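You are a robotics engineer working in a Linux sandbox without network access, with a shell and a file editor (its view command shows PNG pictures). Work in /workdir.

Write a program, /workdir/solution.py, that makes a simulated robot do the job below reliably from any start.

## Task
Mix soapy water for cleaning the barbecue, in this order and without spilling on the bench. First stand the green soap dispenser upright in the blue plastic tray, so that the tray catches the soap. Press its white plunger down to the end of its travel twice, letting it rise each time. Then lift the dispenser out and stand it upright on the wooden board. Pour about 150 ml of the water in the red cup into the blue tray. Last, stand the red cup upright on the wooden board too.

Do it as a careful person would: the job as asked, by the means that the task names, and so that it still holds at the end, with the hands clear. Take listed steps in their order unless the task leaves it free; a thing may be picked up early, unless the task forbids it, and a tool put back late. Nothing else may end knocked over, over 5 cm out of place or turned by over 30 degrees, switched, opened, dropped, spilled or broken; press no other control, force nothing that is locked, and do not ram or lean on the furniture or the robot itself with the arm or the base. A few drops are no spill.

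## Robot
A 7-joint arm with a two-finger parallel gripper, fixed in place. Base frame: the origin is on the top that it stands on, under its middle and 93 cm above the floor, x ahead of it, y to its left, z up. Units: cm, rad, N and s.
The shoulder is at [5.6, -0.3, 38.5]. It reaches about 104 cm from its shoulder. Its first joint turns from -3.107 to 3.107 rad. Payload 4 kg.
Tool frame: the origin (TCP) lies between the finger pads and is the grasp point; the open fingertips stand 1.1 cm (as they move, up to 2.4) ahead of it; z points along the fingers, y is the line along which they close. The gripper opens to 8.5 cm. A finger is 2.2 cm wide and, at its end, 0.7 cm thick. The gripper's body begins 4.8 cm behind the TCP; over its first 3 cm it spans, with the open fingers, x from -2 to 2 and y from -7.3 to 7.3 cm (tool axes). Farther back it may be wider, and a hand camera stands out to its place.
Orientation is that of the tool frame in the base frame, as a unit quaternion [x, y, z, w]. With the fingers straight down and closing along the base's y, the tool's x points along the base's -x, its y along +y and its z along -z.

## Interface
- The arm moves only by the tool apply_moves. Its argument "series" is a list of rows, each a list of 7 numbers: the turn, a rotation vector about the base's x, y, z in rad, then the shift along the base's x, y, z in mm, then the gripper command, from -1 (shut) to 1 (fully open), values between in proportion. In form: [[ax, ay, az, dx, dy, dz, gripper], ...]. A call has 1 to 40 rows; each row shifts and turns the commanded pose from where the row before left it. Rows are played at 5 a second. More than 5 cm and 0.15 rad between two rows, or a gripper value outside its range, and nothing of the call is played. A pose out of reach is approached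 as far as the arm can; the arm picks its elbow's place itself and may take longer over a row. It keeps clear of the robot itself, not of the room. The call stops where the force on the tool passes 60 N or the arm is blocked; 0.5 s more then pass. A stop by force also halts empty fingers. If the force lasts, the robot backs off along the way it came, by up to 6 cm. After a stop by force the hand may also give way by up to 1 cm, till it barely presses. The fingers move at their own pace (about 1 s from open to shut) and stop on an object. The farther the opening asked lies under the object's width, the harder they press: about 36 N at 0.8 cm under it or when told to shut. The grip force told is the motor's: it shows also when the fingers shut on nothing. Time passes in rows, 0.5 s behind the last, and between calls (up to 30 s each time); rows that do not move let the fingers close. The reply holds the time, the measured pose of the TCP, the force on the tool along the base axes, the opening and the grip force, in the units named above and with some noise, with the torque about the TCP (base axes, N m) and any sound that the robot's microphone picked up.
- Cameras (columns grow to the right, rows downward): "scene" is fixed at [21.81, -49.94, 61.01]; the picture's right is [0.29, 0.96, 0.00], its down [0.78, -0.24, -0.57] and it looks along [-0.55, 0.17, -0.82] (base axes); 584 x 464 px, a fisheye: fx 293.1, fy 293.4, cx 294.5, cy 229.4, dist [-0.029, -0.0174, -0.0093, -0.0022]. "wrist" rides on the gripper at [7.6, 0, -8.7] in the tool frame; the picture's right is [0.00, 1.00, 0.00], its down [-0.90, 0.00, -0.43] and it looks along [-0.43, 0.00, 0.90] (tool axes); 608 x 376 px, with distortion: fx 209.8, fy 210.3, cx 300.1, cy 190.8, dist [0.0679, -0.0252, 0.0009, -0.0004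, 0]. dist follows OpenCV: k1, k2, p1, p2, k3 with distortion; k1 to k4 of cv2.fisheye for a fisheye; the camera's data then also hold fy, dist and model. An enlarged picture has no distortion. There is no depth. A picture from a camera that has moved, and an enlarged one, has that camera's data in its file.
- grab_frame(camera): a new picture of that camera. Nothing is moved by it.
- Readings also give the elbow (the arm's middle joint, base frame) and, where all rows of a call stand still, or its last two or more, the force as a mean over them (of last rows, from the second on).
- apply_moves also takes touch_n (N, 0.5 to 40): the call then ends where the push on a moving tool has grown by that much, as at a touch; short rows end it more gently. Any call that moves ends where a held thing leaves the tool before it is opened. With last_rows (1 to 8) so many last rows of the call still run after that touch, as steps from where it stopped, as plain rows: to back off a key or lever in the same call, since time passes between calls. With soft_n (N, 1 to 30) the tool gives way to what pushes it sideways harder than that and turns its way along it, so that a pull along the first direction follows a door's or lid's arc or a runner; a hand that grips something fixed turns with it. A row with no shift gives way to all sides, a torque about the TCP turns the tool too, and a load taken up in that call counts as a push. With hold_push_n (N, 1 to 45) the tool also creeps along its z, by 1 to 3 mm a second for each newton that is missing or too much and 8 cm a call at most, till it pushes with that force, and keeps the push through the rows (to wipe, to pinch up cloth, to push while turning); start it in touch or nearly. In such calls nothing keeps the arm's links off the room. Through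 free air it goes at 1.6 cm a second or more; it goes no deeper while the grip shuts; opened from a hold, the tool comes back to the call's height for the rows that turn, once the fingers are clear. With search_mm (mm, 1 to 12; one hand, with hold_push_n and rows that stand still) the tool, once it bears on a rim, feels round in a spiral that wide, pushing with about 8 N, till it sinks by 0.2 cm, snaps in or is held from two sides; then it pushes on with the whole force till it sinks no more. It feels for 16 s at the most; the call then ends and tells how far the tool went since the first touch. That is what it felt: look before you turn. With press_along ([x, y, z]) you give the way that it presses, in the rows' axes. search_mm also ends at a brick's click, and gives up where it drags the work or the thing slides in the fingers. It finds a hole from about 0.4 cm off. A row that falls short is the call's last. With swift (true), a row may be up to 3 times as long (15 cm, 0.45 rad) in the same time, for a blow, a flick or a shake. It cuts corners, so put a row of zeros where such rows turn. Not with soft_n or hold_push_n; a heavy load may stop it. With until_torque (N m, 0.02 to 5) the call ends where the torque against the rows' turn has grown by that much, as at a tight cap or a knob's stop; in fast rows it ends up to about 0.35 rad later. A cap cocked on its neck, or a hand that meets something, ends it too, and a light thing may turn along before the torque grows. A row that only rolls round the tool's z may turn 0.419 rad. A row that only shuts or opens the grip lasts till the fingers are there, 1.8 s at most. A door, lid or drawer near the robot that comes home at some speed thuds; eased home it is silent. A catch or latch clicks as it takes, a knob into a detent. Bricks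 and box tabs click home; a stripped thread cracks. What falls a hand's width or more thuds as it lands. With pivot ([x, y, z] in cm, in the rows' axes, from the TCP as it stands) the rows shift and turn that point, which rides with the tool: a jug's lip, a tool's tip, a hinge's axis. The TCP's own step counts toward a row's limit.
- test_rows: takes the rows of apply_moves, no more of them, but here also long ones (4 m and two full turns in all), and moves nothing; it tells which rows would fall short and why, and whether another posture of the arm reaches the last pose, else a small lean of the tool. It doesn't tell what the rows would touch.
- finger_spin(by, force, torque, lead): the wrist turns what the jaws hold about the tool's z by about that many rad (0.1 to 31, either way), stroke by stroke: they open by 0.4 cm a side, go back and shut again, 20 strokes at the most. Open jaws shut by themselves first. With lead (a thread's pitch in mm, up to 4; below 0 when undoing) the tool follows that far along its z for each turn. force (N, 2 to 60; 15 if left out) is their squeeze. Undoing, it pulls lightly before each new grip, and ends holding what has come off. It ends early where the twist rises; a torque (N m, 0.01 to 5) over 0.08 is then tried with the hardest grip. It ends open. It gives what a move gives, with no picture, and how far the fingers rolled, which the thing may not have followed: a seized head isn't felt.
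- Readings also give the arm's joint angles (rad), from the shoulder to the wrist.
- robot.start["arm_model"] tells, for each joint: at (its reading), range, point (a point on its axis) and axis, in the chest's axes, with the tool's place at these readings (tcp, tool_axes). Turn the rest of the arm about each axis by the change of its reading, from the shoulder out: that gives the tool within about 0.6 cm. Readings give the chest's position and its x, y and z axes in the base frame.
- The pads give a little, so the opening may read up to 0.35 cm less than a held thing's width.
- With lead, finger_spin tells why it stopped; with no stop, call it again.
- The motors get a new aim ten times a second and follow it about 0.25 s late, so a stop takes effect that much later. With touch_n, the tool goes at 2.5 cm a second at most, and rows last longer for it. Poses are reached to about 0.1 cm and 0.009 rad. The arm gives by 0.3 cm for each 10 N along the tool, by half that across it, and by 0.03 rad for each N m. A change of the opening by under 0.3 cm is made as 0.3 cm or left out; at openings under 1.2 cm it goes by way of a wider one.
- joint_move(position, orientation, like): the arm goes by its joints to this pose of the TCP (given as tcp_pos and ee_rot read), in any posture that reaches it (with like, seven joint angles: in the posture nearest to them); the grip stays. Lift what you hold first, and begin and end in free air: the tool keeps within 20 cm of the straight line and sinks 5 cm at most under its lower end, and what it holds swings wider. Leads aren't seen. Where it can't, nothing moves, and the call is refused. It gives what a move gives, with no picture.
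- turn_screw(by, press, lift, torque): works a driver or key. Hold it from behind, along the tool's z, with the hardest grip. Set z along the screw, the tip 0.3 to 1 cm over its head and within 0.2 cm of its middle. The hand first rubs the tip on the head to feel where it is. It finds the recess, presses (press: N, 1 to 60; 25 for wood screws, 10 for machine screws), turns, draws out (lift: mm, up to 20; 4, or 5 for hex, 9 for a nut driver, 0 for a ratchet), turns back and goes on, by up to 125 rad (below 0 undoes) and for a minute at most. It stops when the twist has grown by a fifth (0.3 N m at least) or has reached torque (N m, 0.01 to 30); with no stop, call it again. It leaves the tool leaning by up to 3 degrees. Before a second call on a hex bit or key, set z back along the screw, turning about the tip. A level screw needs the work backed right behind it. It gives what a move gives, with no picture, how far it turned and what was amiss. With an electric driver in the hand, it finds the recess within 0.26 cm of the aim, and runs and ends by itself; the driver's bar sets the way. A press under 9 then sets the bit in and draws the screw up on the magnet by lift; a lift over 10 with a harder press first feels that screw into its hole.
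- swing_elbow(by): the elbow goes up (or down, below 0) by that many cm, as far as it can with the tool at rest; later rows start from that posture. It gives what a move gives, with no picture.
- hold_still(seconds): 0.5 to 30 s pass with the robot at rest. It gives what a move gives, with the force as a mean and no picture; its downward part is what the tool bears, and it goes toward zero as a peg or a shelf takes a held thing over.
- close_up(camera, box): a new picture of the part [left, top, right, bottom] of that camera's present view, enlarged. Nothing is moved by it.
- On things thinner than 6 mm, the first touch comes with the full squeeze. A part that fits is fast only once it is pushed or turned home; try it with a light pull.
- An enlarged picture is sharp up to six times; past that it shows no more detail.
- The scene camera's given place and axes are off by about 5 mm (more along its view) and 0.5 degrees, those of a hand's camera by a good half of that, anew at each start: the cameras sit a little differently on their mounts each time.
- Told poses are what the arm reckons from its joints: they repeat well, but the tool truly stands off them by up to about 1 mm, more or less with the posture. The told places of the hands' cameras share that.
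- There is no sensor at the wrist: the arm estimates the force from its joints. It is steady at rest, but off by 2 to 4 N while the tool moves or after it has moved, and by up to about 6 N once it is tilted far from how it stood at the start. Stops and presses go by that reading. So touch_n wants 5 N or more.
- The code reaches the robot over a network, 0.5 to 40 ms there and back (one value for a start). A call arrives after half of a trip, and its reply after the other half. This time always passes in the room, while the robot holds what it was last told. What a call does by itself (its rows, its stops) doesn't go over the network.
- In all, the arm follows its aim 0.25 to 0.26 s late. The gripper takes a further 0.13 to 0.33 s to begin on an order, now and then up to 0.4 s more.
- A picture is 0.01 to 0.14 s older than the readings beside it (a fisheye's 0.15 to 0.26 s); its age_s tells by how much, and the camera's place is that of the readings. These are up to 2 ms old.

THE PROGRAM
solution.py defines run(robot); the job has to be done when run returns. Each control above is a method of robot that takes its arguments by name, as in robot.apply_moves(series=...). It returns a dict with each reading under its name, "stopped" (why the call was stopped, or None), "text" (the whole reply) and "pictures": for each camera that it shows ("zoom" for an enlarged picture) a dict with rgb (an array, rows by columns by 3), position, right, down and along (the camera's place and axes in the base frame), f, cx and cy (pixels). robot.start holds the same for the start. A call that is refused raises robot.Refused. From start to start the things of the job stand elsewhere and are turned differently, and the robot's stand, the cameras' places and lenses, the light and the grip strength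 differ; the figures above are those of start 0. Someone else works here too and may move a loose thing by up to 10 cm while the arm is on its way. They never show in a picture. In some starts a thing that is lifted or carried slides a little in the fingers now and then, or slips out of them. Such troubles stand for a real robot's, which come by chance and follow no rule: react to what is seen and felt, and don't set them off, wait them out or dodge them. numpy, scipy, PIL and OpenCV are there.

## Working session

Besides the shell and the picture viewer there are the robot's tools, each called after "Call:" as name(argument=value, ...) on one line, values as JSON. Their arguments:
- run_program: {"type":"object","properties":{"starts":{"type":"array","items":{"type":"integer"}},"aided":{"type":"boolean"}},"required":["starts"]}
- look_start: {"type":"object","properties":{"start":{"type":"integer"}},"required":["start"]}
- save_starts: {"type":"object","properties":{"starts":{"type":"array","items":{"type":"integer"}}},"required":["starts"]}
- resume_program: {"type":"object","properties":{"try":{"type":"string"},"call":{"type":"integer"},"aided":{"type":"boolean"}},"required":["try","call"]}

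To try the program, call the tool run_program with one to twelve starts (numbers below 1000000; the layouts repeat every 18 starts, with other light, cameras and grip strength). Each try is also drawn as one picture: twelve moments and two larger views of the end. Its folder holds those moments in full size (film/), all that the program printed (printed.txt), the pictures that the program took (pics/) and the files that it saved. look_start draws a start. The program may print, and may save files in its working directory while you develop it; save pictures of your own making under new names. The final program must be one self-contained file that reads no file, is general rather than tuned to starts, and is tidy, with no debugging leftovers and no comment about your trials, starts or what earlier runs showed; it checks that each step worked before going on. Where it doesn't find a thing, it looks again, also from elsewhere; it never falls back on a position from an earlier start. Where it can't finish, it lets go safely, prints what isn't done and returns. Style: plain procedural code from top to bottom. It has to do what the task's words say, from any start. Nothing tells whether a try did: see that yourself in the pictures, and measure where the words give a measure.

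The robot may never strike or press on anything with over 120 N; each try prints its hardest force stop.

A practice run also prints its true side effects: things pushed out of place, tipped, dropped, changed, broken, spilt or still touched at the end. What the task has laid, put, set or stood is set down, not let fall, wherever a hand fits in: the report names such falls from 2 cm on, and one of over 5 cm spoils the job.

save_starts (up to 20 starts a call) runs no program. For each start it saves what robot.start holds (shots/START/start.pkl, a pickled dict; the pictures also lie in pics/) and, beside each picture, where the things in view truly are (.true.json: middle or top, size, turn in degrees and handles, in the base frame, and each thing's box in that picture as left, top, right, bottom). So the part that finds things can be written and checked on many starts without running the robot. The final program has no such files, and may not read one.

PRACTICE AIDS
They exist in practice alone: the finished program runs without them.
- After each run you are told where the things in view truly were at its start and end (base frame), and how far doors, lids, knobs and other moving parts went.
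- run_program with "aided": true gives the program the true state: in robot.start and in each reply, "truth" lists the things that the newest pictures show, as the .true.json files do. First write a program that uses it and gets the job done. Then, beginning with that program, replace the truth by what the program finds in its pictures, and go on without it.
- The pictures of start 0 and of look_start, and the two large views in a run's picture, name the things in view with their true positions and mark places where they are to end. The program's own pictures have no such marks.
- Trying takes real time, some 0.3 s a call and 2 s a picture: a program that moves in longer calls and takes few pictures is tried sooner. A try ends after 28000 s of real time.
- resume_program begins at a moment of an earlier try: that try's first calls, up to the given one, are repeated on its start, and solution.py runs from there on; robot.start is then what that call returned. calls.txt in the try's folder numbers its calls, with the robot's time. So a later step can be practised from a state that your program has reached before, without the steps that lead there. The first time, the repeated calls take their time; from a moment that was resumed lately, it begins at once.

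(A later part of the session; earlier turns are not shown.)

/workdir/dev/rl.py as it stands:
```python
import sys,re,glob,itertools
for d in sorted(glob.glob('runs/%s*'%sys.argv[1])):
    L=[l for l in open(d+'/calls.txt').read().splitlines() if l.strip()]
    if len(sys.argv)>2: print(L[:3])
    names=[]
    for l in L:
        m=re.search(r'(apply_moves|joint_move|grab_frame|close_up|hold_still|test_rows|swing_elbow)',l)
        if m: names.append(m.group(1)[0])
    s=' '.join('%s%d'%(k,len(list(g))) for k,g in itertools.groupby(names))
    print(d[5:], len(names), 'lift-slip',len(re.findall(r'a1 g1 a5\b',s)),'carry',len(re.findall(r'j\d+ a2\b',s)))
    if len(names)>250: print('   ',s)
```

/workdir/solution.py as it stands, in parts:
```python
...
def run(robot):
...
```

Call:
run_program(starts=[1218,1219,1220,1221,1222,1223,1224,1225,1227,1231,1232,1233])

```text
start 1218: the program ran to its end; ended at 309 s after 198 calls; force stops 0; side effects: none; picture: runs/074_start1218/film.png
truly, at the start (base frame, cm): dish soap dispenser middle [98.8, 14.6, 6.6], turned 11.0 degrees; blue plastic tray middle [68.8, 10.6, 2.8], turned -91.0 degrees; dish soap pump middle [99.0, 13.4, 16.5], slid to -0.0 (shut 0.0, open 1.3); wooden board middle [34.0, -3.0, 1.1], turned 56.0 degrees; plastic cup middle [104.2, -9.8, 5.0], turned -20.0 degrees
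truly, at the end (base frame, cm): dish soap dispenser middle [27.9, -12.2, 8.8], turned -93.0 degrees; blue plastic tray middle [68.8, 10.6, 2.8], turned -92.0 degrees; dish soap pump middle [26.7, -12.1, 18.7], slid to -0.0 (shut 0.0, open 1.3); wooden board middle [34.0, -3.0, 1.1], turned 56.0 degrees; plastic cup middle [37.1, 1.4, 7.2], turned -80.0 degrees
truly, parts that move: dish soap pump slides from 0 (shut) to 13 (open) mm: -0 at the start, -0 to 13 on the way, -0 at the end; top bench drawer slides from 0 (shut) to 330 (open) mm: 0 at the start, 0 to 0 on the way, 0 at the end
Poured about 153 of 200 ml.
All steps are done.

start 1219: the program ran to its end; ended at 327 s after 210 calls; force stops 0; side effects: none; picture: runs/074_start1219/film.png
truly, at the start (base frame, cm): dish soap dispenser middle [95.8, 15.3, 6.6], turned 31.0 degrees; blue plastic tray middle [76.9, 3.9, 2.8], turned 127.0 degrees; dish soap pump middle [96.4, 14.2, 16.5], slid to -0.0 (shut 0.0, open 1.3); wooden board middle [31.0, -1.1, 1.1], turned 108.0 degrees; plastic cup middle [99.4, -7.2, 5.0], turned 27.0 degrees
truly, at the end (base frame, cm): dish soap dispenser middle [34.4, -11.8, 8.8], turned -34.0 degrees; blue plastic tray middle [76.9, 3.9, 2.8], turned 127.0 degrees; dish soap pump middle [33.7, -12.8, 18.7], slid to -0.0 (shut 0.0, open 1.3); wooden board middle [31.0, -1.1, 1.1], turned 108.0 degrees; plastic cup middle [28.3, 8.9, 7.2], turned -174.0 degrees
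truly, parts that move: dish soap pump slides from 0 (shut) to 13 (open) mm: -0 at the start, -0 to 13 on the way, -0 at the end; top bench drawer slides from 0 (shut) to 330 (open) mm: 0 at the start, 0 to 0 on the way, 0 at the end
Poured about 159 of 201 ml.
All steps are done.

start 1220: the program ran to its end; ended at 420 s after 267 calls; force stops 0; side effects: none; picture: runs/074_start1220/film.png
truly, at the start (base frame, cm): dish soap dispenser middle [20.2, 34.2, 6.6], turned -167.0 degrees; blue plastic tray middle [28.9, 13.7, 2.8], turned -175.0 degrees; dish soap pump middle [19.9, 35.4, 16.5], slid to -0.0 (shut 0.0, open 1.3); wooden board middle [3.2, -36.3, 1.1], turned 111.0 degrees; plastic cup middle [18.5, 45.7, 5.0], turned 62.0 degrees; washing-up liquid middle [25.0, 65.2, 11.3], turned 0.0 degrees
truly, at the end (base frame, cm): dish soap dispenser middle [-1.1, -25.8, 8.8], turned 139.0 degrees; blue plastic tray middle [28.9, 13.7, 2.8], turned -175.0 degrees; dish soap pump middle [-0.3, -24.9, 18.7], slid to -0.0 (shut 0.0, open 1.3); wooden board middle [3.2, -36.3, 1.1], turned 111.0 degrees; plastic cup middle [5.6, -41.3, 7.2], turned -119.0 degrees
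truly, parts that move: dish soap pump slides from 0 (shut) to 13 (open) mm: -0 at the start, -0 to 13 on the way, -0 at the end
Poured about 147 of 207 ml.
All steps are done.

start 1221: the program ran to its end; ended at 294 s after 188 calls; force stops 0; side effects: none; picture: runs/074_start1221/film.png
truly, at the start (base frame, cm): dish soap dispenser middle [58.3, 44.4, 6.6], turned 2.0 degrees; blue plastic tray middle [35.0, 43.9, 2.8], turned -141.0 degrees; dish soap pump middle [58.4, 43.1, 16.5], slid to -0.0 (shut 0.0, open 1.3); wooden board middle [35.5, 7.9, 1.1], turned -139.0 degrees; plastic cup middle [63.5, 55.7, 5.0], turned 73.0 degrees
truly, at the end (base frame, cm): dish soap dispenser middle [43.9, 14.9, 8.8], turned 146.0 degrees; blue plastic tray middle [35.0, 44.0, 2.8], turned -141.0 degrees; dish soap pump middle [44.6, 16.0, 18.7], slid to -0.0 (shut 0.0, open 1.3); wooden board middle [35.5, 7.9, 1.1], turned -139.0 degrees; plastic cup middle [28.1, 8.4, 7.2], turned -16.0 degrees
truly, parts that move: dish soap pump slides from 0 (shut) to 13 (open) mm: -0 at the start, -0 to 13 on the way, -0 at the end
Poured about 145 of 198 ml.
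All steps are done.

start 1222: the program ran to its end; ended at 365 s after 221 calls; force stops 0; side effects: none; picture: runs/074_start1222/film.png
truly, at the start (base frame, cm): dish soap dispenser middle [46.2, -18.0, 6.6], turned -17.0 degrees; blue plastic tray middle [49.8, -41.8, 2.8], turned 126.0 degrees; dish soap pump middle [45.8, -19.2, 16.5], slid to -0.0 (shut 0.0, open 1.3); wooden board middle [76.9, -69.3, 1.1], turned 161.0 degrees; plastic cup middle [25.7, -21.3, 5.0], turned -45.0 degrees
truly, at the end (base frame, cm): dish soap dispenser middle [73.9, -62.1, 8.8], turned 87.0 degrees; blue plastic tray middle [49.9, -41.8, 2.8], turned 126.0 degrees; dish soap pump middle [75.2, -62.1, 18.7], slid to -0.0 (shut 0.0, open 1.3); wooden board middle [76.9, -69.3, 1.1], turned 161.0 degrees; plastic cup middle [64.9, -70.9, 7.2], turned 37.0 degrees
truly, parts that move: dish soap pump slides from 0 (shut) to 13 (open) mm: -0 at the start, -0 to 13 on the way, -0 at the end; top bench drawer slides from 0 (shut) to 330 (open) mm: 0 at the start, 0 to 0 on the way, 0 at the end
Poured about 162 of 201 ml.
All steps are done.

start 1223: the program ran to its end; ended at 366 s after 237 calls; force stops 0; side effects: none; picture: runs/074_start1223/film.png
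truly, at the start (base frame, cm): dish soap dispenser middle [90.1, 2.2, 6.6], turned 119.0 degrees; blue plastic tray middle [55.3, 10.4, 2.8], turned -179.0 degrees; dish soap pump middle [91.2, 2.8, 16.5], slid to -0.0 (shut 0.0, open 1.3); wooden board middle [27.8, -10.5, 1.1], turned -80.0 degrees; plastic cup middle [95.5, -13.7, 5.0], turned 130.0 degrees
truly, at the end (base frame, cm): dish soap dispenser middle [26.0, 0.3, 8.8], turned 142.0 degrees; blue plastic tray middle [55.3, 10.4, 2.8], turned -179.0 degrees; dish soap pump middle [26.8, 1.2, 18.7], slid to -0.0 (shut 0.0, open 1.3); wooden board middle [27.8, -10.5, 1.1], turned -80.0 degrees; plastic cup middle [29.1, -16.0, 7.2], turned 10.0 degrees
truly, parts that move: dish soap pump slides from 0 (shut) to 13 (open) mm: -0 at the start, -0 to 13 on the way, -0 at the end; top bench drawer slides from 0 (shut) to 330 (open) mm: 0 at the start, 0 to 0 on the way, 0 at the end
Poured about 150 of 197 ml.
All steps are done.

start 1224: the program ran to its end; ended at 374 s after 241 calls; force stops 0; side effects: none; picture: runs/074_start1224/film.png
truly, at the start (base frame, cm): dish soap dispenser middle [5.4, 32.6, 6.6], turned -31.0 degrees; blue plastic tray middle [25.7, -12.6, 2.8], turned -171.0 degrees; dish soap pump middle [4.8, 31.5, 16.5], slid to -0.0 (shut 0.0, open 1.3); wooden board middle [18.2, -54.5, 1.1], turned -151.0 degrees; plastic cup middle [16.7, 28.0, 5.0], turned 10.0 degrees; washing-up liquid middle [25.0, 49.2, 11.3], turned 0.0 degrees
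truly, at the end (base frame, cm): dish soap dispenser middle [28.2, -49.3, 8.8], turned 38.0 degrees; blue plastic tray middle [25.7, -12.6, 2.8], turned -171.0 degrees; dish soap pump middle [28.9, -50.3, 18.7], slid to -0.0 (shut 0.0, open 1.3); wooden board middle [18.2, -54.5, 1.1], turned -151.0 degrees; plastic cup middle [13.5, -57.1, 7.2], turned -130.0 degrees
truly, parts that move: dish soap pump slides from 0 (shut) to 13 (open) mm: -0 at the start, -0 to 13 on the way, -0 at the end; left grill knob turns from 0 (shut) to 180 (open) degrees: 0 at the start, 0 to 0 on the way, 0 at the end
Poured about 148 of 201 ml.
All steps are done.

start 1225: the program ran to its end; ended at 318 s after 197 calls; force stops 0; side effects: none; picture: runs/074_start1225/film.png
truly, at the start (base frame, cm): dish soap dispenser middle [21.1, 31.6, 6.6], turned 127.0 degrees; blue plastic tray middle [25.2, 53.4, 2.8], turned -124.0 degrees; dish soap pump middle [22.1, 32.4, 16.5], slid to -0.0 (shut 0.0, open 1.3); wooden board middle [64.8, 69.2, 1.1], turned 18.0 degrees; plastic cup middle [5.1, 36.8, 5.0], turned 118.0 degrees
truly, at the end (base frame, cm): dish soap dispenser middle [66.2, 63.9, 8.8], turned 76.0 degrees; blue plastic tray middle [25.3, 53.4, 2.8], turned -124.0 degrees; dish soap pump middle [67.4, 63.6, 18.7], slid to -0.0 (shut 0.0, open 1.3); wooden board middle [64.8, 69.2, 1.1], turned 18.0 degrees; plastic cup middle [52.3, 71.2, 7.2], turned -43.0 degrees
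truly, parts that move: dish soap pump slides from 0 (shut) to 13 (open) mm: -0 at the start, -0 to 13 on the way, -0 at the end
Poured about 146 of 202 ml.
All steps are done.

start 1227: the program ran to its end; ended at 279 s after 181 calls; force stops 0; side effects: none; picture: runs/074_start1227/film.png
truly, at the start (base frame, cm): dish soap dispenser middle [32.7, 12.1, 6.6], turned 105.0 degrees; blue plastic tray middle [58.2, 8.8, 2.8], turned -153.0 degrees; dish soap pump middle [33.9, 12.4, 16.5], slid to -0.0 (shut 0.0, open 1.3); wooden board middle [102.3, 8.3, 1.1], turned -78.0 degrees; plastic cup middle [15.0, 31.7, 5.0], turned -56.0 degrees
truly, at the end (base frame, cm): dish soap dispenser middle [94.4, 17.9, 8.8], turned 64.0 degrees; blue plastic tray middle [58.2, 8.8, 2.8], turned -153.0 degrees; dish soap pump middle [95.5, 17.3, 18.7], slid to -0.0 (shut 0.0, open 1.3); wooden board middle [102.3, 8.3, 1.1], turned -78.0 degrees; plastic cup middle [98.6, 1.8, 7.2], turned 143.0 degrees
truly, parts that move: dish soap pump slides from 0 (shut) to 13 (open) mm: -0 at the start, -0 to 13 on the way, -0 at the end; top bench drawer slides from 0 (shut) to 330 (open) mm: 0 at the start, 0 to 0 on the way, 0 at the end
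Poured about 142 of 198 ml.
All steps are done.

start 1231: the program ran to its end; ended at 538 s after 328 calls; force stops 0; side effects: none; picture: runs/074_start1231/film.png
truly, at the start (base frame, cm): dish soap dispenser middle [1.9, 49.2, 6.6], turned 119.0 degrees; blue plastic tray middle [28.1, 13.7, 2.8], turned 132.0 degrees; dish soap pump middle [3.0, 49.8, 16.5], slid to -0.0 (shut 0.0, open 1.3); wooden board middle [17.3, -35.9, 1.1], turned 167.0 degrees; plastic cup middle [21.1, 44.0, 5.0], turned -91.0 degrees; washing-up liquid middle [28.5, 65.0, 11.3], turned 0.0 degrees
truly, at the end (base frame, cm): dish soap dispenser middle [27.2, -37.6, 8.8], turned -149.0 degrees; blue plastic tray middle [28.1, 13.7, 2.8], turned 132.0 degrees; dish soap pump middle [26.6, -36.5, 18.7], slid to -0.0 (shut 0.0, open 1.3); wooden board middle [17.3, -35.9, 1.1], turned 167.0 degrees; plastic cup middle [7.3, -29.2, 7.2], turned 147.0 degrees
truly, parts that move: dish soap pump slides from 0 (shut) to 13 (open) mm: -0 at the start, -0 to 13 on the way, -0 at the end; top bench drawer slides from 0 (shut) to 330 (open) mm: 0 at the start, 0 to 0 on the way, 0 at the end
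Poured about 153 of 197 ml.
All steps are done.

start 1232: the program ran to its end; ended at 332 s after 226 calls; force stops 0; side effects: none; picture: runs/074_start1232/film.png
truly, at the start (base frame, cm): dish soap dispenser middle [26.9, 21.1, 6.6], turned 90.0 degrees; blue plastic tray middle [45.9, 25.1, 2.8], turned 134.0 degrees; dish soap pump middle [28.1, 21.1, 16.5], slid to -0.0 (shut 0.0, open 1.3); wooden board middle [84.1, 22.6, 1.1], turned 34.0 degrees; plastic cup middle [23.9, 32.3, 5.0], turned -36.0 degrees
truly, at the end (base frame, cm): dish soap dispenser middle [89.2, 25.9, 8.8], turned 147.0 degrees; blue plastic tray middle [45.9, 25.1, 2.8], turned 134.0 degrees; dish soap pump middle [89.9, 26.9, 18.7], slid to -0.0 (shut 0.0, open 1.3); wooden board middle [84.1, 22.6, 1.1], turned 34.0 degrees; plastic cup middle [74.9, 15.8, 7.2], turned -146.0 degrees
truly, parts that move: dish soap pump slides from 0 (shut) to 13 (open) mm: -0 at the start, -0 to 13 on the way, -0 at the end; top bench drawer slides from 0 (shut) to 330 (open) mm: 0 at the start, 0 to 0 on the way, 0 at the end
Poured about 144 of 201 ml.
All steps are done.

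start 1233: the program ran to its end; ended at 358 s after 227 calls; force stops 0; side effects: none; picture: runs/074_start1233/film.png
truly, at the start (base frame, cm): dish soap dispenser middle [0.6, 33.3, 6.6], turned 52.0 degrees; blue plastic tray middle [28.0, 19.1, 2.8], turned -100.0 degrees; dish soap pump middle [1.6, 32.5, 16.5], slid to -0.0 (shut 0.0, open 1.3); wooden board middle [21.2, -37.8, 1.1], turned 70.0 degrees; plastic cup middle [14.9, 49.5, 5.0], turned 111.0 degrees; washing-up liquid middle [25.0, 66.9, 11.3], turned 0.0 degrees
truly, at the end (base frame, cm): dish soap dispenser middle [25.2, -27.8, 8.8], turned -71.0 degrees; blue plastic tray middle [28.0, 19.1, 2.8], turned -100.0 degrees; dish soap pump middle [24.1, -28.2, 18.7], slid to -0.0 (shut 0.0, open 1.3); wooden board middle [21.2, -37.8, 1.1], turned 70.0 degrees; plastic cup middle [17.2, -49.1, 7.2], turned 169.0 degrees
truly, parts that move: dish soap pump slides from 0 (shut) to 13 (open) mm: -0 at the start, -0 to 13 on the way, -0 at the end
Poured about 156 of 200 ml.
All steps are done.
```

```bash
cd /workdir && cmp solution.py dev/final_j.py && echo same; python dev/rl.py 074 | grep -v "^    " | head -120
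```

```text
same
074_start1218 198 lift-slip 0 carry 0
074_start1219 210 lift-slip 0 carry 0
074_start1220 267 lift-slip 0 carry 0
074_start1221 188 lift-slip 0 carry 0
074_start1222 221 lift-slip 0 carry 1
074_start1223 237 lift-slip 0 carry 0
074_start1224 241 lift-slip 0 carry 0
074_start1225 197 lift-slip 0 carry 0
074_start1227 181 lift-slip 0 carry 0
074_start1231 327 lift-slip 2 carry 1
074_start1232 226 lift-slip 0 carry 0
074_start1233 227 lift-slip 0 carry 0
```

```bash
cd /workdir && ls runs | grep ^074; for d in $(ls runs | grep ^074); do echo "== $d"; cat runs/$d/printed.txt | head -30; done
```

```text
074_start1218
074_start1219
074_start1220
074_start1221
074_start1222
074_start1223
074_start1224
074_start1225
074_start1227
074_start1231
074_start1232
074_start1233
== 074_start1218
Poured about 153 of 200 ml.
All steps are done.
== 074_start1219
Poured about 159 of 201 ml.
All steps are done.
== 074_start1220
Poured about 147 of 207 ml.
All steps are done.
== 074_start1221
Poured about 145 of 198 ml.
All steps are done.
== 074_start1222
Poured about 162 of 201 ml.
All steps are done.
== 074_start1223
Poured about 150 of 197 ml.
All steps are done.
== 074_start1224
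Poured about 148 of 201 ml.
All steps are done.
== 074_start1225
Poured about 146 of 202 ml.
All steps are done.
== 074_start1227
Poured about 142 of 198 ml.
All steps are done.
== 074_start1231
Poured about 153 of 197 ml.
All steps are done.
== 074_start1232
Poured about 144 of 201 ml.
All steps are done.
== 074_start1233
Poured about 156 of 200 ml.
All steps are done.
```

```bash
cd /workdir && python dev/rl.py 074; ls runs/074_start1231; cat dev/slipsheet.py; python dev/slipsheet.py $(ls runs | grep ^074)
```

```text
074_start1218 198 lift-slip 0 carry 0
074_start1219 210 lift-slip 0 carry 0
074_start1220 267 lift-slip 0 carry 0
    j2 g1 j2 g1 j2 g1 j3 g1 j3 g1 j9 g1 j14 g1 a1 g1 a3 g2 a4 g1 a2 j9 g1 j1 g1 j11 g1 j2 g1 j4 g1 a1 g1 a3 g2 j6 g2 a4 g1 a2 j6 g1 j14 g1 a2 h1 a6 h1 a1 h1 a5 h1 a2 j1 g1 j8 g1 a1 g1 a3 g2 j12 g2 a4 g1 a2 j5 g1 j8 g1 j6 g1 a1 g1 a3 g2 j6 g1 h1 g1 c1 a2 h1 a1 h1 g1 c1 g1 j14 g2 a5 j2 g1 h1 g1 j2 g1
074_start1221 188 lift-slip 0 carry 0
074_start1222 221 lift-slip 0 carry 1
074_start1223 237 lift-slip 0 carry 0
074_start1224 241 lift-slip 0 carry 0
074_start1225 197 lift-slip 0 carry 0
074_start1227 181 lift-slip 0 carry 0
074_start1231 327 lift-slip 2 carry 1
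    j5 g1 j1 g1 j2 g1 j3 g1 j3 g1 j6 g1 j7 g1 a1 g1 a3 g2 j6 g2 a5 j1 g1 j2 g1 a2 h1 a5 h1 a1 h1 a6 h1 a2 j2 g1 j2 g1 a1 g1 a5 g1 j2 g1 j7 g1 j1 g1 j1 g1 j4 g1 a1 g1 a3 g3 j7 a2 g1 j2 g1 j12 g1 j10 g1 j1 g1 j16 g1 a1 g1 a5 g1 j11 g1 j4 g1 j3 g1 j2 g1 j3 g1 a1 g1 a3 g3 j3 g1 j9 g2 j5 g2 a5 j2 g1 j9 g1 j4 g1 a1 g1 a3 g2 j7 g1 h1 g1 c1 a2 h1 a1 h1 g1 c1 g2 j5 g1 h1 g2 j11 g2 a5 j2 g1 h1 g1 j1 g1
074_start1232 226 lift-slip 0 carry 0
074_start1233 227 lift-slip 0 carry 0
calls.txt
film
film.png
pics
printed.txt
solution.py
import os,cv2,sys,json,numpy as np
ims=[]
for run in sys.argv[1:]:
    d=f'/workdir/runs/{run}'; calls=[l.split() for l in open(d+'/calls.txt')]
    k=''.join(c[3][0] for c in calls); g=[i for i,c in enumerate(calls) if c[3] in('grab_frame','close_up')]
    fs=sorted(f for f in os.listdir(d+'/pics') if f.endswith('.png') and not f.startswith('000'))
    for i in range(len(k)):
        if k[i:i+4]=='jaag' or k[i:i+6]=='jaaaag':
            n=i+k[i:].index('g'); f=fs[g.index(n)]; im=cv2.resize(cv2.imread(d+'/pics/'+f),(400,250))
            p=json.load(open(d+'/pics/'+f.replace('png','json')))['position']; m=len(k[:i+1])-len(k[:i+1].rstrip('j'))
            cv2.putText(im,f'{run[-4:]} call {i+1} j{m} {np.round(p).astype(int)}',(4,18),0,0.55,(0,0,255),2); ims.append(im)
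while len(ims)%3: ims.append(0*ims[0])
cv2.imwrite('/workdir/dev/sheet.png',np.vstack([np.hstack(ims[i:i+3]) for i in range(0,len(ims),3)]))
```

```bash
cd /workdir && python - <<'E'
import glob
from PIL import Image, ImageDraw
ds=sorted(glob.glob('runs/074_*'))
W,H=456,282
sheet=Image.new('RGB',(W*4,H*3))
for i,d in enumerate(ds):
    f=sorted(glob.glob(d+'/pics/*_wrist.png'))[-1]
    im=Image.open(f).convert('RGB').resize((W,H))
    ImageDraw.Draw(im).text((4,4),d[-4:],fill=(255,255,0))
    sheet.paste(im,((i%4)*W,(i//4)*H))
sheet.save('dev/end074.png')
E
```

```text
(no output)
```

View /workdir/dev/end074.png

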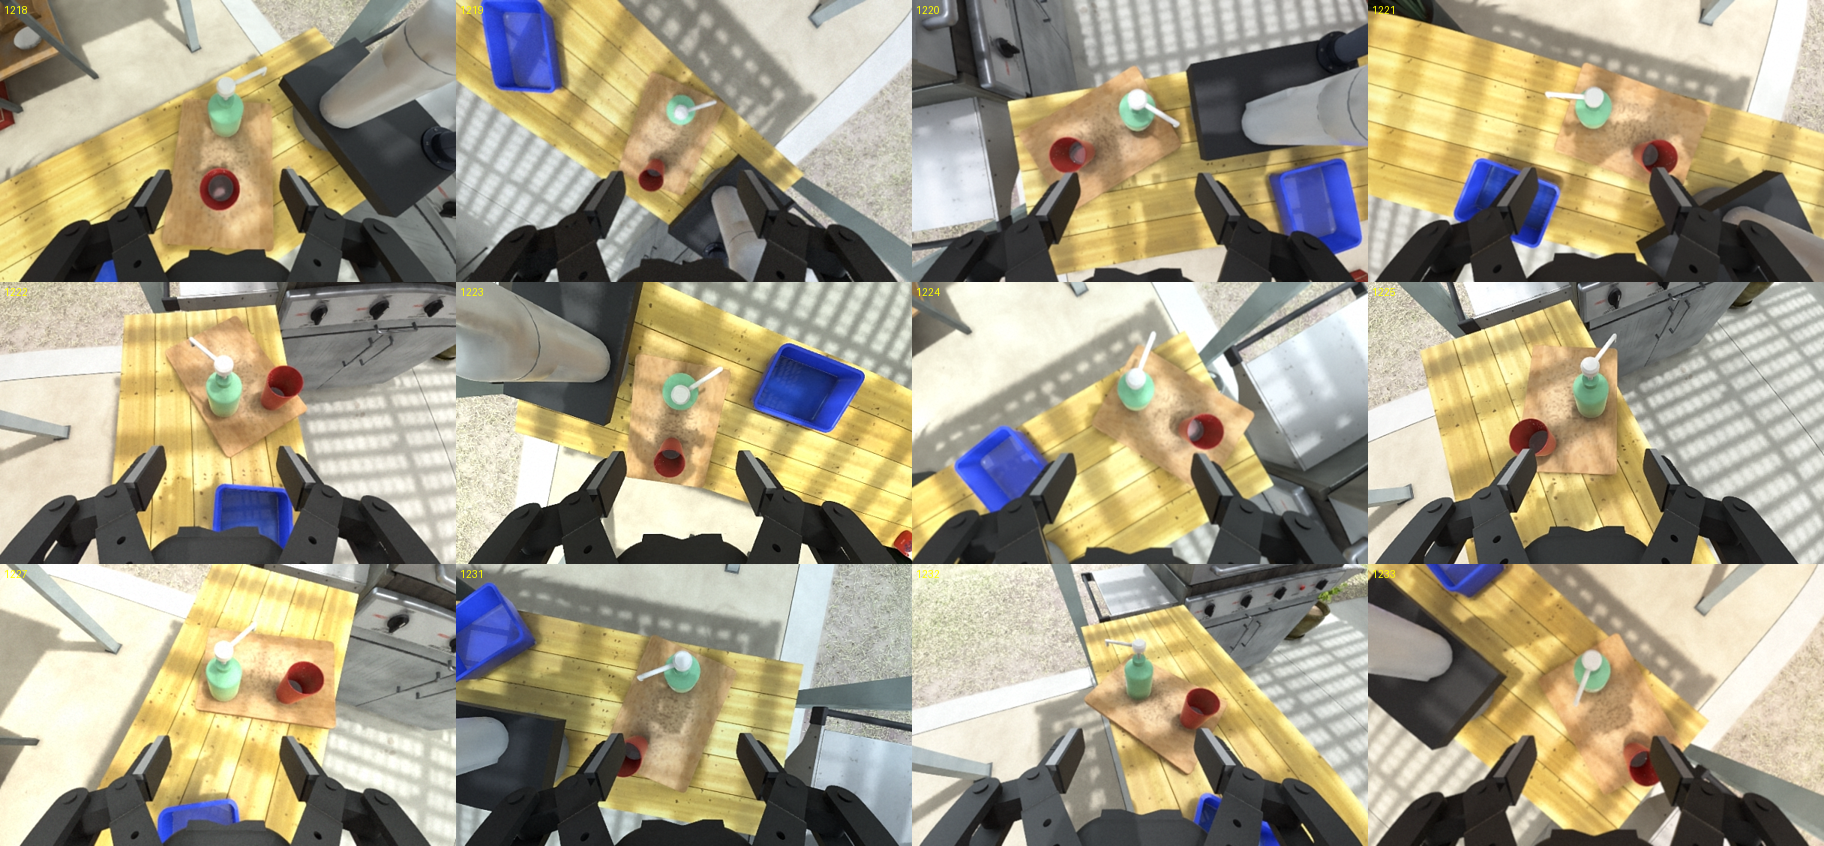

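View /workdir/dev/sheet.png

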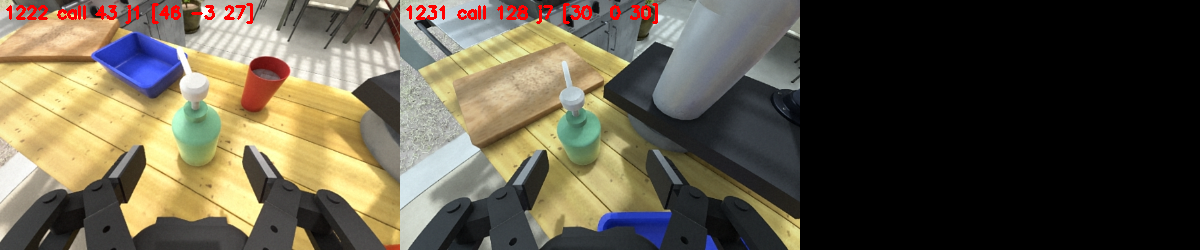

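```bash
cd /workdir && cat dev/rl.py; awk '{print $1,$2,$3,$4}' runs/074_start1231/calls.txt | sed -n 1,5p; sed -n 45,200p runs/074_start1231/calls.txt | cut -c1-160
```

```text
import sys,re,glob,itertools
for d in sorted(glob.glob('runs/%s*'%sys.argv[1])):
    L=[l for l in open(d+'/calls.txt').read().splitlines() if l.strip()]
    if len(sys.argv)>2: print(L[:3])
    names=[]
    for l in L:
        m=re.search(r'(apply_moves|joint_move|grab_frame|close_up|hold_still|test_rows|swing_elbow)',l)
        if m: names.append(m.group(1)[0])
    s=' '.join('%s%d'%(k,len(list(g))) for k,g in itertools.groupby(names))
    print(d[5:], len(names), 'lift-slip',len(re.findall(r'a1 g1 a5\b',s)),'carry',len(re.findall(r'j\d+ a2\b',s)))
    if len(names)>250: print('   ',s)
1 2.4 s joint_move
2 4.2 s joint_move
3 6.3 s joint_move
4 8.3 s joint_move
5 9.2 s joint_move
45 75.9 s joint_move
46 77.2 s joint_move
47 78.4 s joint_move
48 78.4 s grab_frame
49 78.5 s grab_frame
50 79.4 s apply_moves
51 82.5 s apply_moves
52 85.3 s apply_moves
53 87.1 s apply_moves
54 89.4 s apply_moves
55 91.2 s joint_move
56 91.3 s grab_frame
57 93.5 s joint_move
58 94.5 s joint_move
59 94.6 s grab_frame
60 97.2 s apply_moves
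61 99.6 s apply_moves
62 100.6 s hold_still
63 104.2 s apply_moves
64 105.3 s apply_moves
65 106.5 s apply_moves
66 107.6 s apply_moves
67 110.0 s apply_moves
68 112.5 s hold_still
69 113.2 s apply_moves
70 114.3 s hold_still
71 117.6 s apply_moves
72 118.8 s apply_moves
73 119.9 s apply_moves
74 121.1 s apply_moves
75 122.2 s apply_moves
76 124.6 s apply_moves
77 127.1 s hold_still
78 128.7 s apply_moves
79 131.2 s apply_moves
80 133.4 s joint_move
81 134.2 s joint_move
82 134.3 s grab_frame
83 136.9 s joint_move
84 138.4 s joint_move
85 138.4 s grab_frame
86 141.4 s apply_moves
87 141.4 s grab_frame
88 145.3 s apply_moves
89 147.1 s apply_moves
90 149.3 s apply_moves
91 151.0 s apply_moves
92 153.3 s apply_moves
93 153.3 s grab_frame
94 155.3 s joint_move
95 156.2 s joint_move
96 156.2 s grab_frame
97 158.3 s joint_move
98 160.3 s joint_move
99 162.3 s joint_move
100 164.3 s joint_move
101 166.3 s joint_move
102 168.3 s joint_move
103 169.5 s joint_move
104 169.6 s grab_frame
105 170.5 s joint_move
106 170.5 s grab_frame
107 176.1 s joint_move
108 176.1 s grab_frame
109 179.3 s joint_move
110 181.1 s joint_move
111 182.9 s joint_move
112 183.9 s joint_move
113 183.9 s grab_frame
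114 186.9 s apply_moves
115 186.9 s grab_frame
116 190.7 s apply_moves
117 192.6 s apply_moves
118 195.0 s apply_moves
119 195.0 s grab_frame
120 195.1 s grab_frame
121 195.6 s grab_frame
122 202.3 s joint_move
123 203.6 s joint_move
124 205.2 s joint_move
125 206.5 s joint_move
126 208.2 s joint_move
127 209.6 s joint_move
128 211.1 s joint_move
129 212.8 s apply_moves
130 214.6 s apply_moves
131 214.6 s grab_frame
132 217.3 s joint_move
133 218.4 s joint_move
134 218.4 s grab_frame
135 220.4 s joint_move
136 222.2 s joint_move
137 224.2 s joint_move
138 226.1 s joint_move
139 227.9 s joint_move
140 229.8 s joint_move
141 231.8 s joint_move
142 233.8 s joint_move
143 235.4 s joint_move
144 238.3 s joint_move
145 240.3 s joint_move
146 242.2 s joint_move
147 242.2 s grab_frame
148 244.1 s joint_move
149 246.1 s joint_move
150 248.1 s joint_move
151 249.8 s joint_move
152 251.6 s joint_move
153 253.4 s joint_move
154 255.4 s joint_move
155 257.1 s joint_move
156 258.9 s joint_move
157 260.1 s joint_move
158 260.2 s grab_frame
159 266.6 s joint_move
160 266.6 s grab_frame
161 269.9 s joint_move
162 271.8 s joint_move
163 273.7 s joint_move
164 275.4 s joint_move
165 277.3 s joint_move
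166 278.8 s joint_move
167 280.3 s joint_move
168 281.9 s joint_move
169 283.5 s joint_move
170 284.9 s joint_move
171 286.6 s joint_move
172 288.0 s joint_move
173 289.4 s joint_move
174 291.0 s joint_move
175 293.0 s joint_move
176 294.9 s joint_move
177 294.9 s grab_frame
178 297.7 s apply_moves
179 297.7 s grab_frame
180 301.4 s apply_moves
181 303.4 s apply_moves
182 305.1 s apply_moves
183 307.0 s apply_moves
184 309.3 s apply_moves
185 309.4 s grab_frame
186 312.0 s joint_move
187 313.8 s joint_move
188 315.8 s joint_move
189 317.9 s joint_move
190 319.8 s joint_move
191 321.7 s joint_move
192 323.5 s joint_move
193 325.2 s joint_move
194 327.2 s joint_move
195 329.1 s joint_move
196 330.7 s joint_move
197 330.7 s grab_frame
198 332.6 s joint_move
199 334.4 s joint_move
200 336.3 s joint_move
```

```bash
cd /workdir && python - <<'E'
import os,cv2,numpy as np
def sheet(run,lo,hi):
    d=f'runs/{run}'; calls=[l.split() for l in open(d+'/calls.txt')]
    g=[i+1 for i,c in enumerate(calls) if c[3] in('grab_frame','close_up')]
    fs=sorted(f for f in os.listdir(d+'/pics') if f.endswith('.png') and not f.startswith('000'))
    out=[]
    for n,f in zip(g,fs):
        if any(a<=n<=b for a,b in zip(lo,hi)):
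            im=cv2.resize(cv2.imread(d+'/pics/'+f),(440,272))
            cv2.putText(im,f'{run[-4:]} call {n}',(4,18),0,0.6,(0,0,255),2); out.append(im)
    return out
ims=sheet('074_start1220',[42],[60])+sheet('074_start1231',[85,177],[96,186])
while len(ims)%4: ims.append(0*ims[0])
cv2.imwrite('dev/sheet2.png',np.vstack([np.hstack(ims[i:i+4]) for i in range(0,len(ims),4)]))
E
grep -n "^def " solution.py | sed -n 1,200p | tail -45
```

```text
839:def settled_look(job, name):
853:def go_and_see(job, target, distances, avoid=()):
869:def glimpse(job, name, later):
889:def scene_shift(job, name, view):
904:def survey(job, views):
933:def find_things(job, views):
948:def inspect(job, name):
973:def steepness(dip):
978:def grip_track(name, foot, heading, dip, support, held=None):
988:def spout_cost(turn, dip):
999:def taking_ways(job, name):
1014:def tray_ways(job, name, dips, turns):
1025:def board_ways(job, name, dips, turns=None):
1042:def bench_ways(job):
1055:def hindrance(job, foot, turn):
1068:def caught_by(job, held):
1078:def unhook(job, held):
1094:def let_go(job, distance=STAND_OFF):
1111:def close_in(job, name, way):
1124:def lift(job, height, way):
1143:def take(job, name, next_ways):
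1168:def lower(job, foot, tool):
1189:def carry(job, support, next_ways):
1214:def stands_on(job, name, support):
1225:def put_down(job):
1235:def stand(job, name, support):
1262:def press_track(job, heading, dip, heights):
1269:def stroke(job, way):
1288:def pump(job):
1316:def axes_about(axis):
1323:def toppled_fit(views, middle, axis, steps, turn_too=True):
1341:def toppled_pose(views, near):
1359:def spout_roll(views, middle, axis):
1368:def righting_ways(job, middle, axis, spout):
1381:def right_it(job, middle, axis, spout):
1401:def set_upright(job):
1426:def water_kept(lip, tilt):
1435:def seen_level(view, foot, axes):
1448:def cup_reading(view, rim, axes):
1454:def water_in_cup(job, way):
1477:def pour_track(job, heading, side, dip, rim, tilts):
1489:def pouring_ways(job, name, dips, turns=None):
1499:def tip(job, way, tilt):
1512:def pour(job):
1538:def run(robot):
```

View /workdir/dev/sheet2.png

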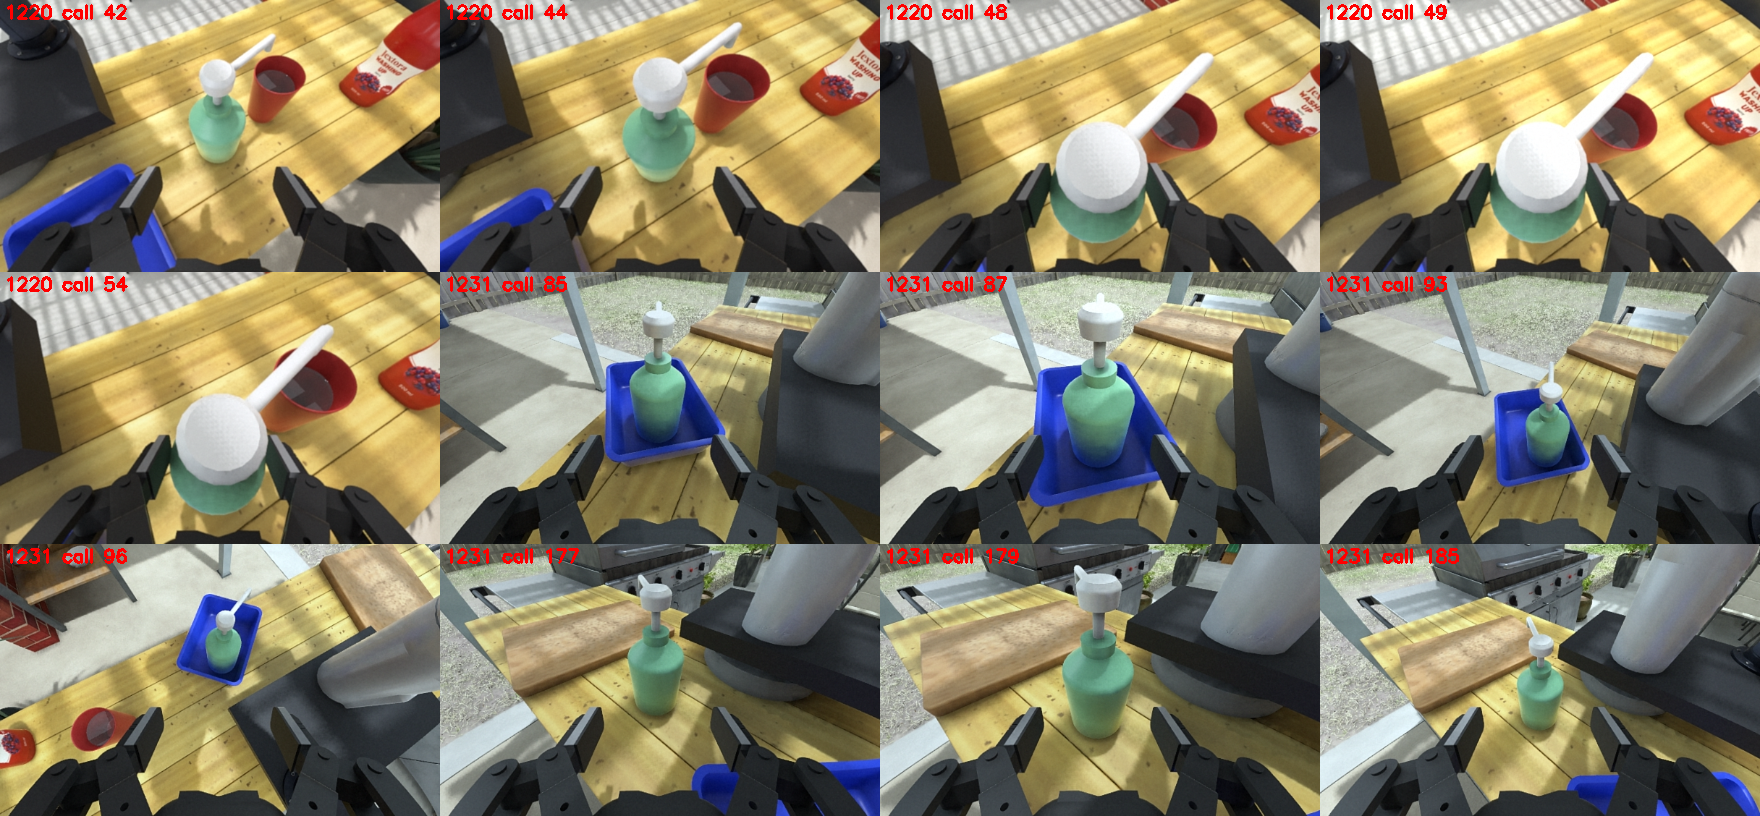

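```bash
cd /workdir && sed -n 1090,1262p solution.py; sed -n 1510,1562p solution.py
```

```text
            glide(job, way["tcp"][1] + move, tool, 0.3, touch_n=12)
    job["held"], job["things"]["dispenser"] = None, place


def let_go(job, distance=STAND_OFF):
    """Open the fingers, note where the held thing is left and draw back from it."""
    may_hang = slipped_out(job) and job["held"]["name"] == "dispenser" and job["held"]["upright"]
    held, job["held"], heading = job["held"], None, np.arctan2(job["tool"][1, 2], job["tool"][0, 2])
    if held:
        place = np.append(job["tcp"] + job["tool"] @ held["foot"], heading + held["turn"])
        place[2] = SUPPORTS[support_at(job, place)][0]
        job["things"][held["name"]] = place
    set_grip(job, OPEN)
    if may_hang and abs(wrapped(held["turn"])) > 1.3:  # the spout may have come down on a finger
        glide(job, np.minimum(job["tcp"], [np.inf, np.inf, place[2] + 11.5]), job["tool"], 0.4, touch_n=8)
        glide(job, job["tcp"] - 4 * level(heading), job["tool"], 0.5)
    glide(job, job["tcp"] - distance * job["tool"][:, 2], job["tool"], 1.5)
    if may_hang:
        unhook(job, held)


def close_in(job, name, way):
    """From the stand-off, look at a thing, close in on it and grip it.  Returns whether it is in the fingers."""
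    for step in (1, 3):
        moved = settled_look(job, name)
        if moved is None or moved > 1.8:
            return False
        tcp, tool = grip_track(name, job["things"][name][:3], way["heading"], way["dip"], "bench")
        if glide(job, tcp[step], tool[0], 0.5, touch_n=6):
            return False
    set_grip(job, squeeze(name))
    return abs(job["width"] - GRIP_WIDTH[name]) < 0.6


def lift(job, height, way):
    """Lift the held thing's foot to a height.  Returns whether it is seen there.

    At the end of its reach the arm has to draw the thing nearer before it can lift it.
    """
    held, tool = job["held"], way["tool"][0]
    nearer = 3 * max(shoulder_torque(job["arm"], job["q"], held["name"]) - MOST_TORQUE, 0)
    top = height - (tool @ held["foot"])[2]
    for _ in range(4):
        if nearer:
            glide(job, job["tcp"] + UP - nearer * level(way["heading"]), tool, 0.6)
        if not slipped_out(job):
            glide(job, np.append(job["tcp"][:2], top), tool, 1.0)
        if slipped_out(job) or job["tcp"][2] > top - 0.8:
            break
        nearer = 2.0
    return not slipped_out(job) and look_at_load(job) > height - 1.5


def take(job, name, next_ways):
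    """Pick a thing up, with a grip that suits the ways that come next.  Returns whether it is held."""
    if not inspect(job, name):
        survey(job, [picture(job, "scene"), picture(job)])
        return False
    ways = taking_ways(job, name)
    way = travel(job, chained(ways, next_ways(job, name, ways["dip"], ways["turn"])))
    if way is None:
        raise RuntimeError(f"found no way to the {name}")
    if not close_in(job, name, way):
        job["misses"].append(way["tcp"][0])
        let_go(job, (job["tcp"] - way["tcp"][0]) @ job["tool"][:, 2])
        return False
    job["misses"].clear()
    place = job["things"].pop(name)
    job["held"] = {"name": name, "dip": way["dip"], "turn": way["turn"], "axes": job["tool"].T @ spin(UP, place[3]),
                   "foot": (place[:3] - job["tcp"]) @ job["tool"], "upright": True}
    height = place[2] + SUPPORTS[support_at(job, place)][1]
    if lift(job, height, way):
        return True
    lower(job, np.append((job["tcp"] + job["tool"] @ job["held"]["foot"])[:2], place[2]), way["tool"][0])
    let_go(job)
    return False


def lower(job, foot, tool):
    """Lower the held thing till it stands with its foot at a place.  Returns whether it does."""
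    if slipped_out(job):
        return False
    look_at_load(job)
    tcp = foot - tool @ job["held"]["foot"]
    glide(job, np.append(tcp[:2], job["tcp"][2]), tool, 0.5)
    if job["tcp"][2] > tcp[2] + 2.5:
        glide(job, tcp + 2.0 * UP, tool, 0.5, touch_n=8)
    # The force reading drifts while the arm moves, so a touch counts once the thing is low enough or goes no lower.
    for _ in range(6):
        before = job["tcp"][2]
        if slipped_out(job) or not glide(job, tcp - 2.0 * UP, tool, 0.25, touch_n=6) or slipped_out(job):
            return False
        if job["tcp"][2] < tcp[2] + 0.1:
            return True
        if before - job["tcp"][2] < 0.3:
            return look_at_load(job) < foot[2] + 1.2
    return False


def carry(job, support, next_ways):
    """Carry the held thing to the start of a way at a support, looking whether the support is still in its place.

    Returns that way, or None if the thing has slipped out or has been put down because this grip does not get there.
    """
    held = job["held"]
    shift = scene_shift(job, support, picture(job, "scene"))
    for _ in range(4):
        ways = next_ways(job, held["name"], held["dip"], held["turn"])
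        if (shift is None or shift > 1.2) and glimpse(job, support, ways):
            look_at_load(job)
            ways = next_ways(job, held["name"], held["dip"], held["turn"])
        way = travel(job, ways)
        if slipped_out(job):
            let_go(job, 8.0)
            return None
        if way is None:
            break
        shift = scene_shift(job, support, picture(job, "scene"))
        if shift is None or shift < 2.0:
            return way
    put_down(job)
    return None


def stands_on(job, name, support):
    """Whether a thing is seen upright and well within its support; in the tray, with its spout over it too."""
    if not inspect(job, name):
        return False
    if update_things(job, job["view"], support) is None and not inspect(job, support):
        raise RuntimeError(f"did not see the {support}")
    place, under = job["things"][name], job["things"][support]
    margins = [(place[:3], 3.0)] + [(place[:3] + SPOUT_LENGTH * level(place[3]), 0.7)] * (support == "tray")
    return all(outside(*local(under, point)[:2], *SHAPES[support][0][1:]) < -margin for point, margin in margins)


def put_down(job):
    """Stand a held thing on a free part of the bench, or failing that right below, and let go of it."""
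    if job["held"] and not slipped_out(job):
        way = travel(job, bench_ways(job))
        if way is None or not lower(job, way["foot"], way["tool"][1]):
            glide(job, job["tcp"] * [1, 1, 0] + 5 * UP, job["tool"], 0.4, touch_n=8)
    if job["held"]:
        let_go(job)


def stand(job, name, support):
    """See to it that a thing stands on the board or in the tray.  If it twice won't go down, it is gripped anew."""
    next_ways, balks = tray_ways if support == "tray" else board_ways, 0
    for attempt in range(8):
        if attempt and name == "dispenser" and not job["held"]:
            set_upright(job)
        way = carry(job, support, next_ways) if job["held"] or take(job, name, next_ways) else None
        if way is None:
            continue
        if lower(job, way["foot"], way["tool"][1]):
            let_go(job)
            if stands_on(job, name, support):
                return
        elif slipped_out(job):
            let_go(job)
        else:
            tool = way["tool"][0]
            glide(job, way["foot"] + SUPPORTS[support][1] * UP - tool @ job["held"]["foot"], tool, 1.0)
            job["scene"].pop(support, None)
            balks += 1
            if balks % 2 == 0:
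                put_down(job)
    raise RuntimeError(f"could not stand the {name} on the {support}")


# ---------------------------------------------------------------- pumping

def press_track(job, heading, dip, heights):


def pour(job):
    """Pour from the cup into the tray, measuring by the water's level before and after."""
    tilts, full, poured = np.linspace(MOST_TILT, 0, 150), None, False
    for _ in range(6):
        way = carry(job, "tray", pouring_ways) if job["held"] or take(job, "cup", pouring_ways) else None
        left, lean = water_in_cup(job, way) if way else (None, 0.0)
        full, surplus = full or left, OVER_THE_LIP
        for _ in range(4):
            if left is None or full - left > POUR_ML - 12:
                break
            tilt = np.interp(full - POUR_ML - surplus, water_kept(CUP_HEIGHT, tilts), tilts) - lean
            poured = tip(job, way, tilt) or poured
            earlier, (left, lean) = lean, water_in_cup(job, way)
            if left is not None:
                surplus = min(left - water_kept(CUP_HEIGHT, tilt + min(lean, earlier)), surplus + 10)
        if left is not None and full - left > POUR_ML - 12:
            print(f"Poured about {full - left:.0f} of {full:.0f} ml.")
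            return
        if poured:
            print("Poured by the cup's tilt; the level afterwards did not confirm the amount.")
            return
    raise RuntimeError("could not measure out the water")


# ---------------------------------------------------------------- the job

def run(robot):
    job = {"robot": robot, "arm": arm_model(robot.start), "things": {}, "scene": {}, "held": None, "grip": OPEN,
           "misses": [], "camera_shift": np.zeros(3), "dice": np.random.default_rng(0)}
    noted(job, robot.start)
    pictures = robot.start["pictures"]
    to_do = ["stand the dispenser in the tray", "press its plunger twice", "stand the dispenser on the board",
             "pour the water into the tray", "stand the cup on the board"]
    try:
        survey(job, [as_view(job, pictures["scene"], False), as_view(job, pictures["wrist"], True)])
        stand(job, "dispenser", "tray")
        to_do.pop(0)
        pump(job)
        to_do.pop(0)
        stand(job, "dispenser", "board")
        to_do.pop(0)
        pour(job)
        to_do.pop(0)
        stand(job, "cup", "board")
        to_do = ["leave the dispenser standing on the board"]
        if not stands_on(job, "dispenser", "board"):
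            stand(job, "dispenser", "board")
        print("All steps are done.")
    except (RuntimeError, robot.Refused) as trouble:
        put_down(job)
        print(f"Stopped: {trouble}. Not done: {'; '.join(to_do)}.")
```

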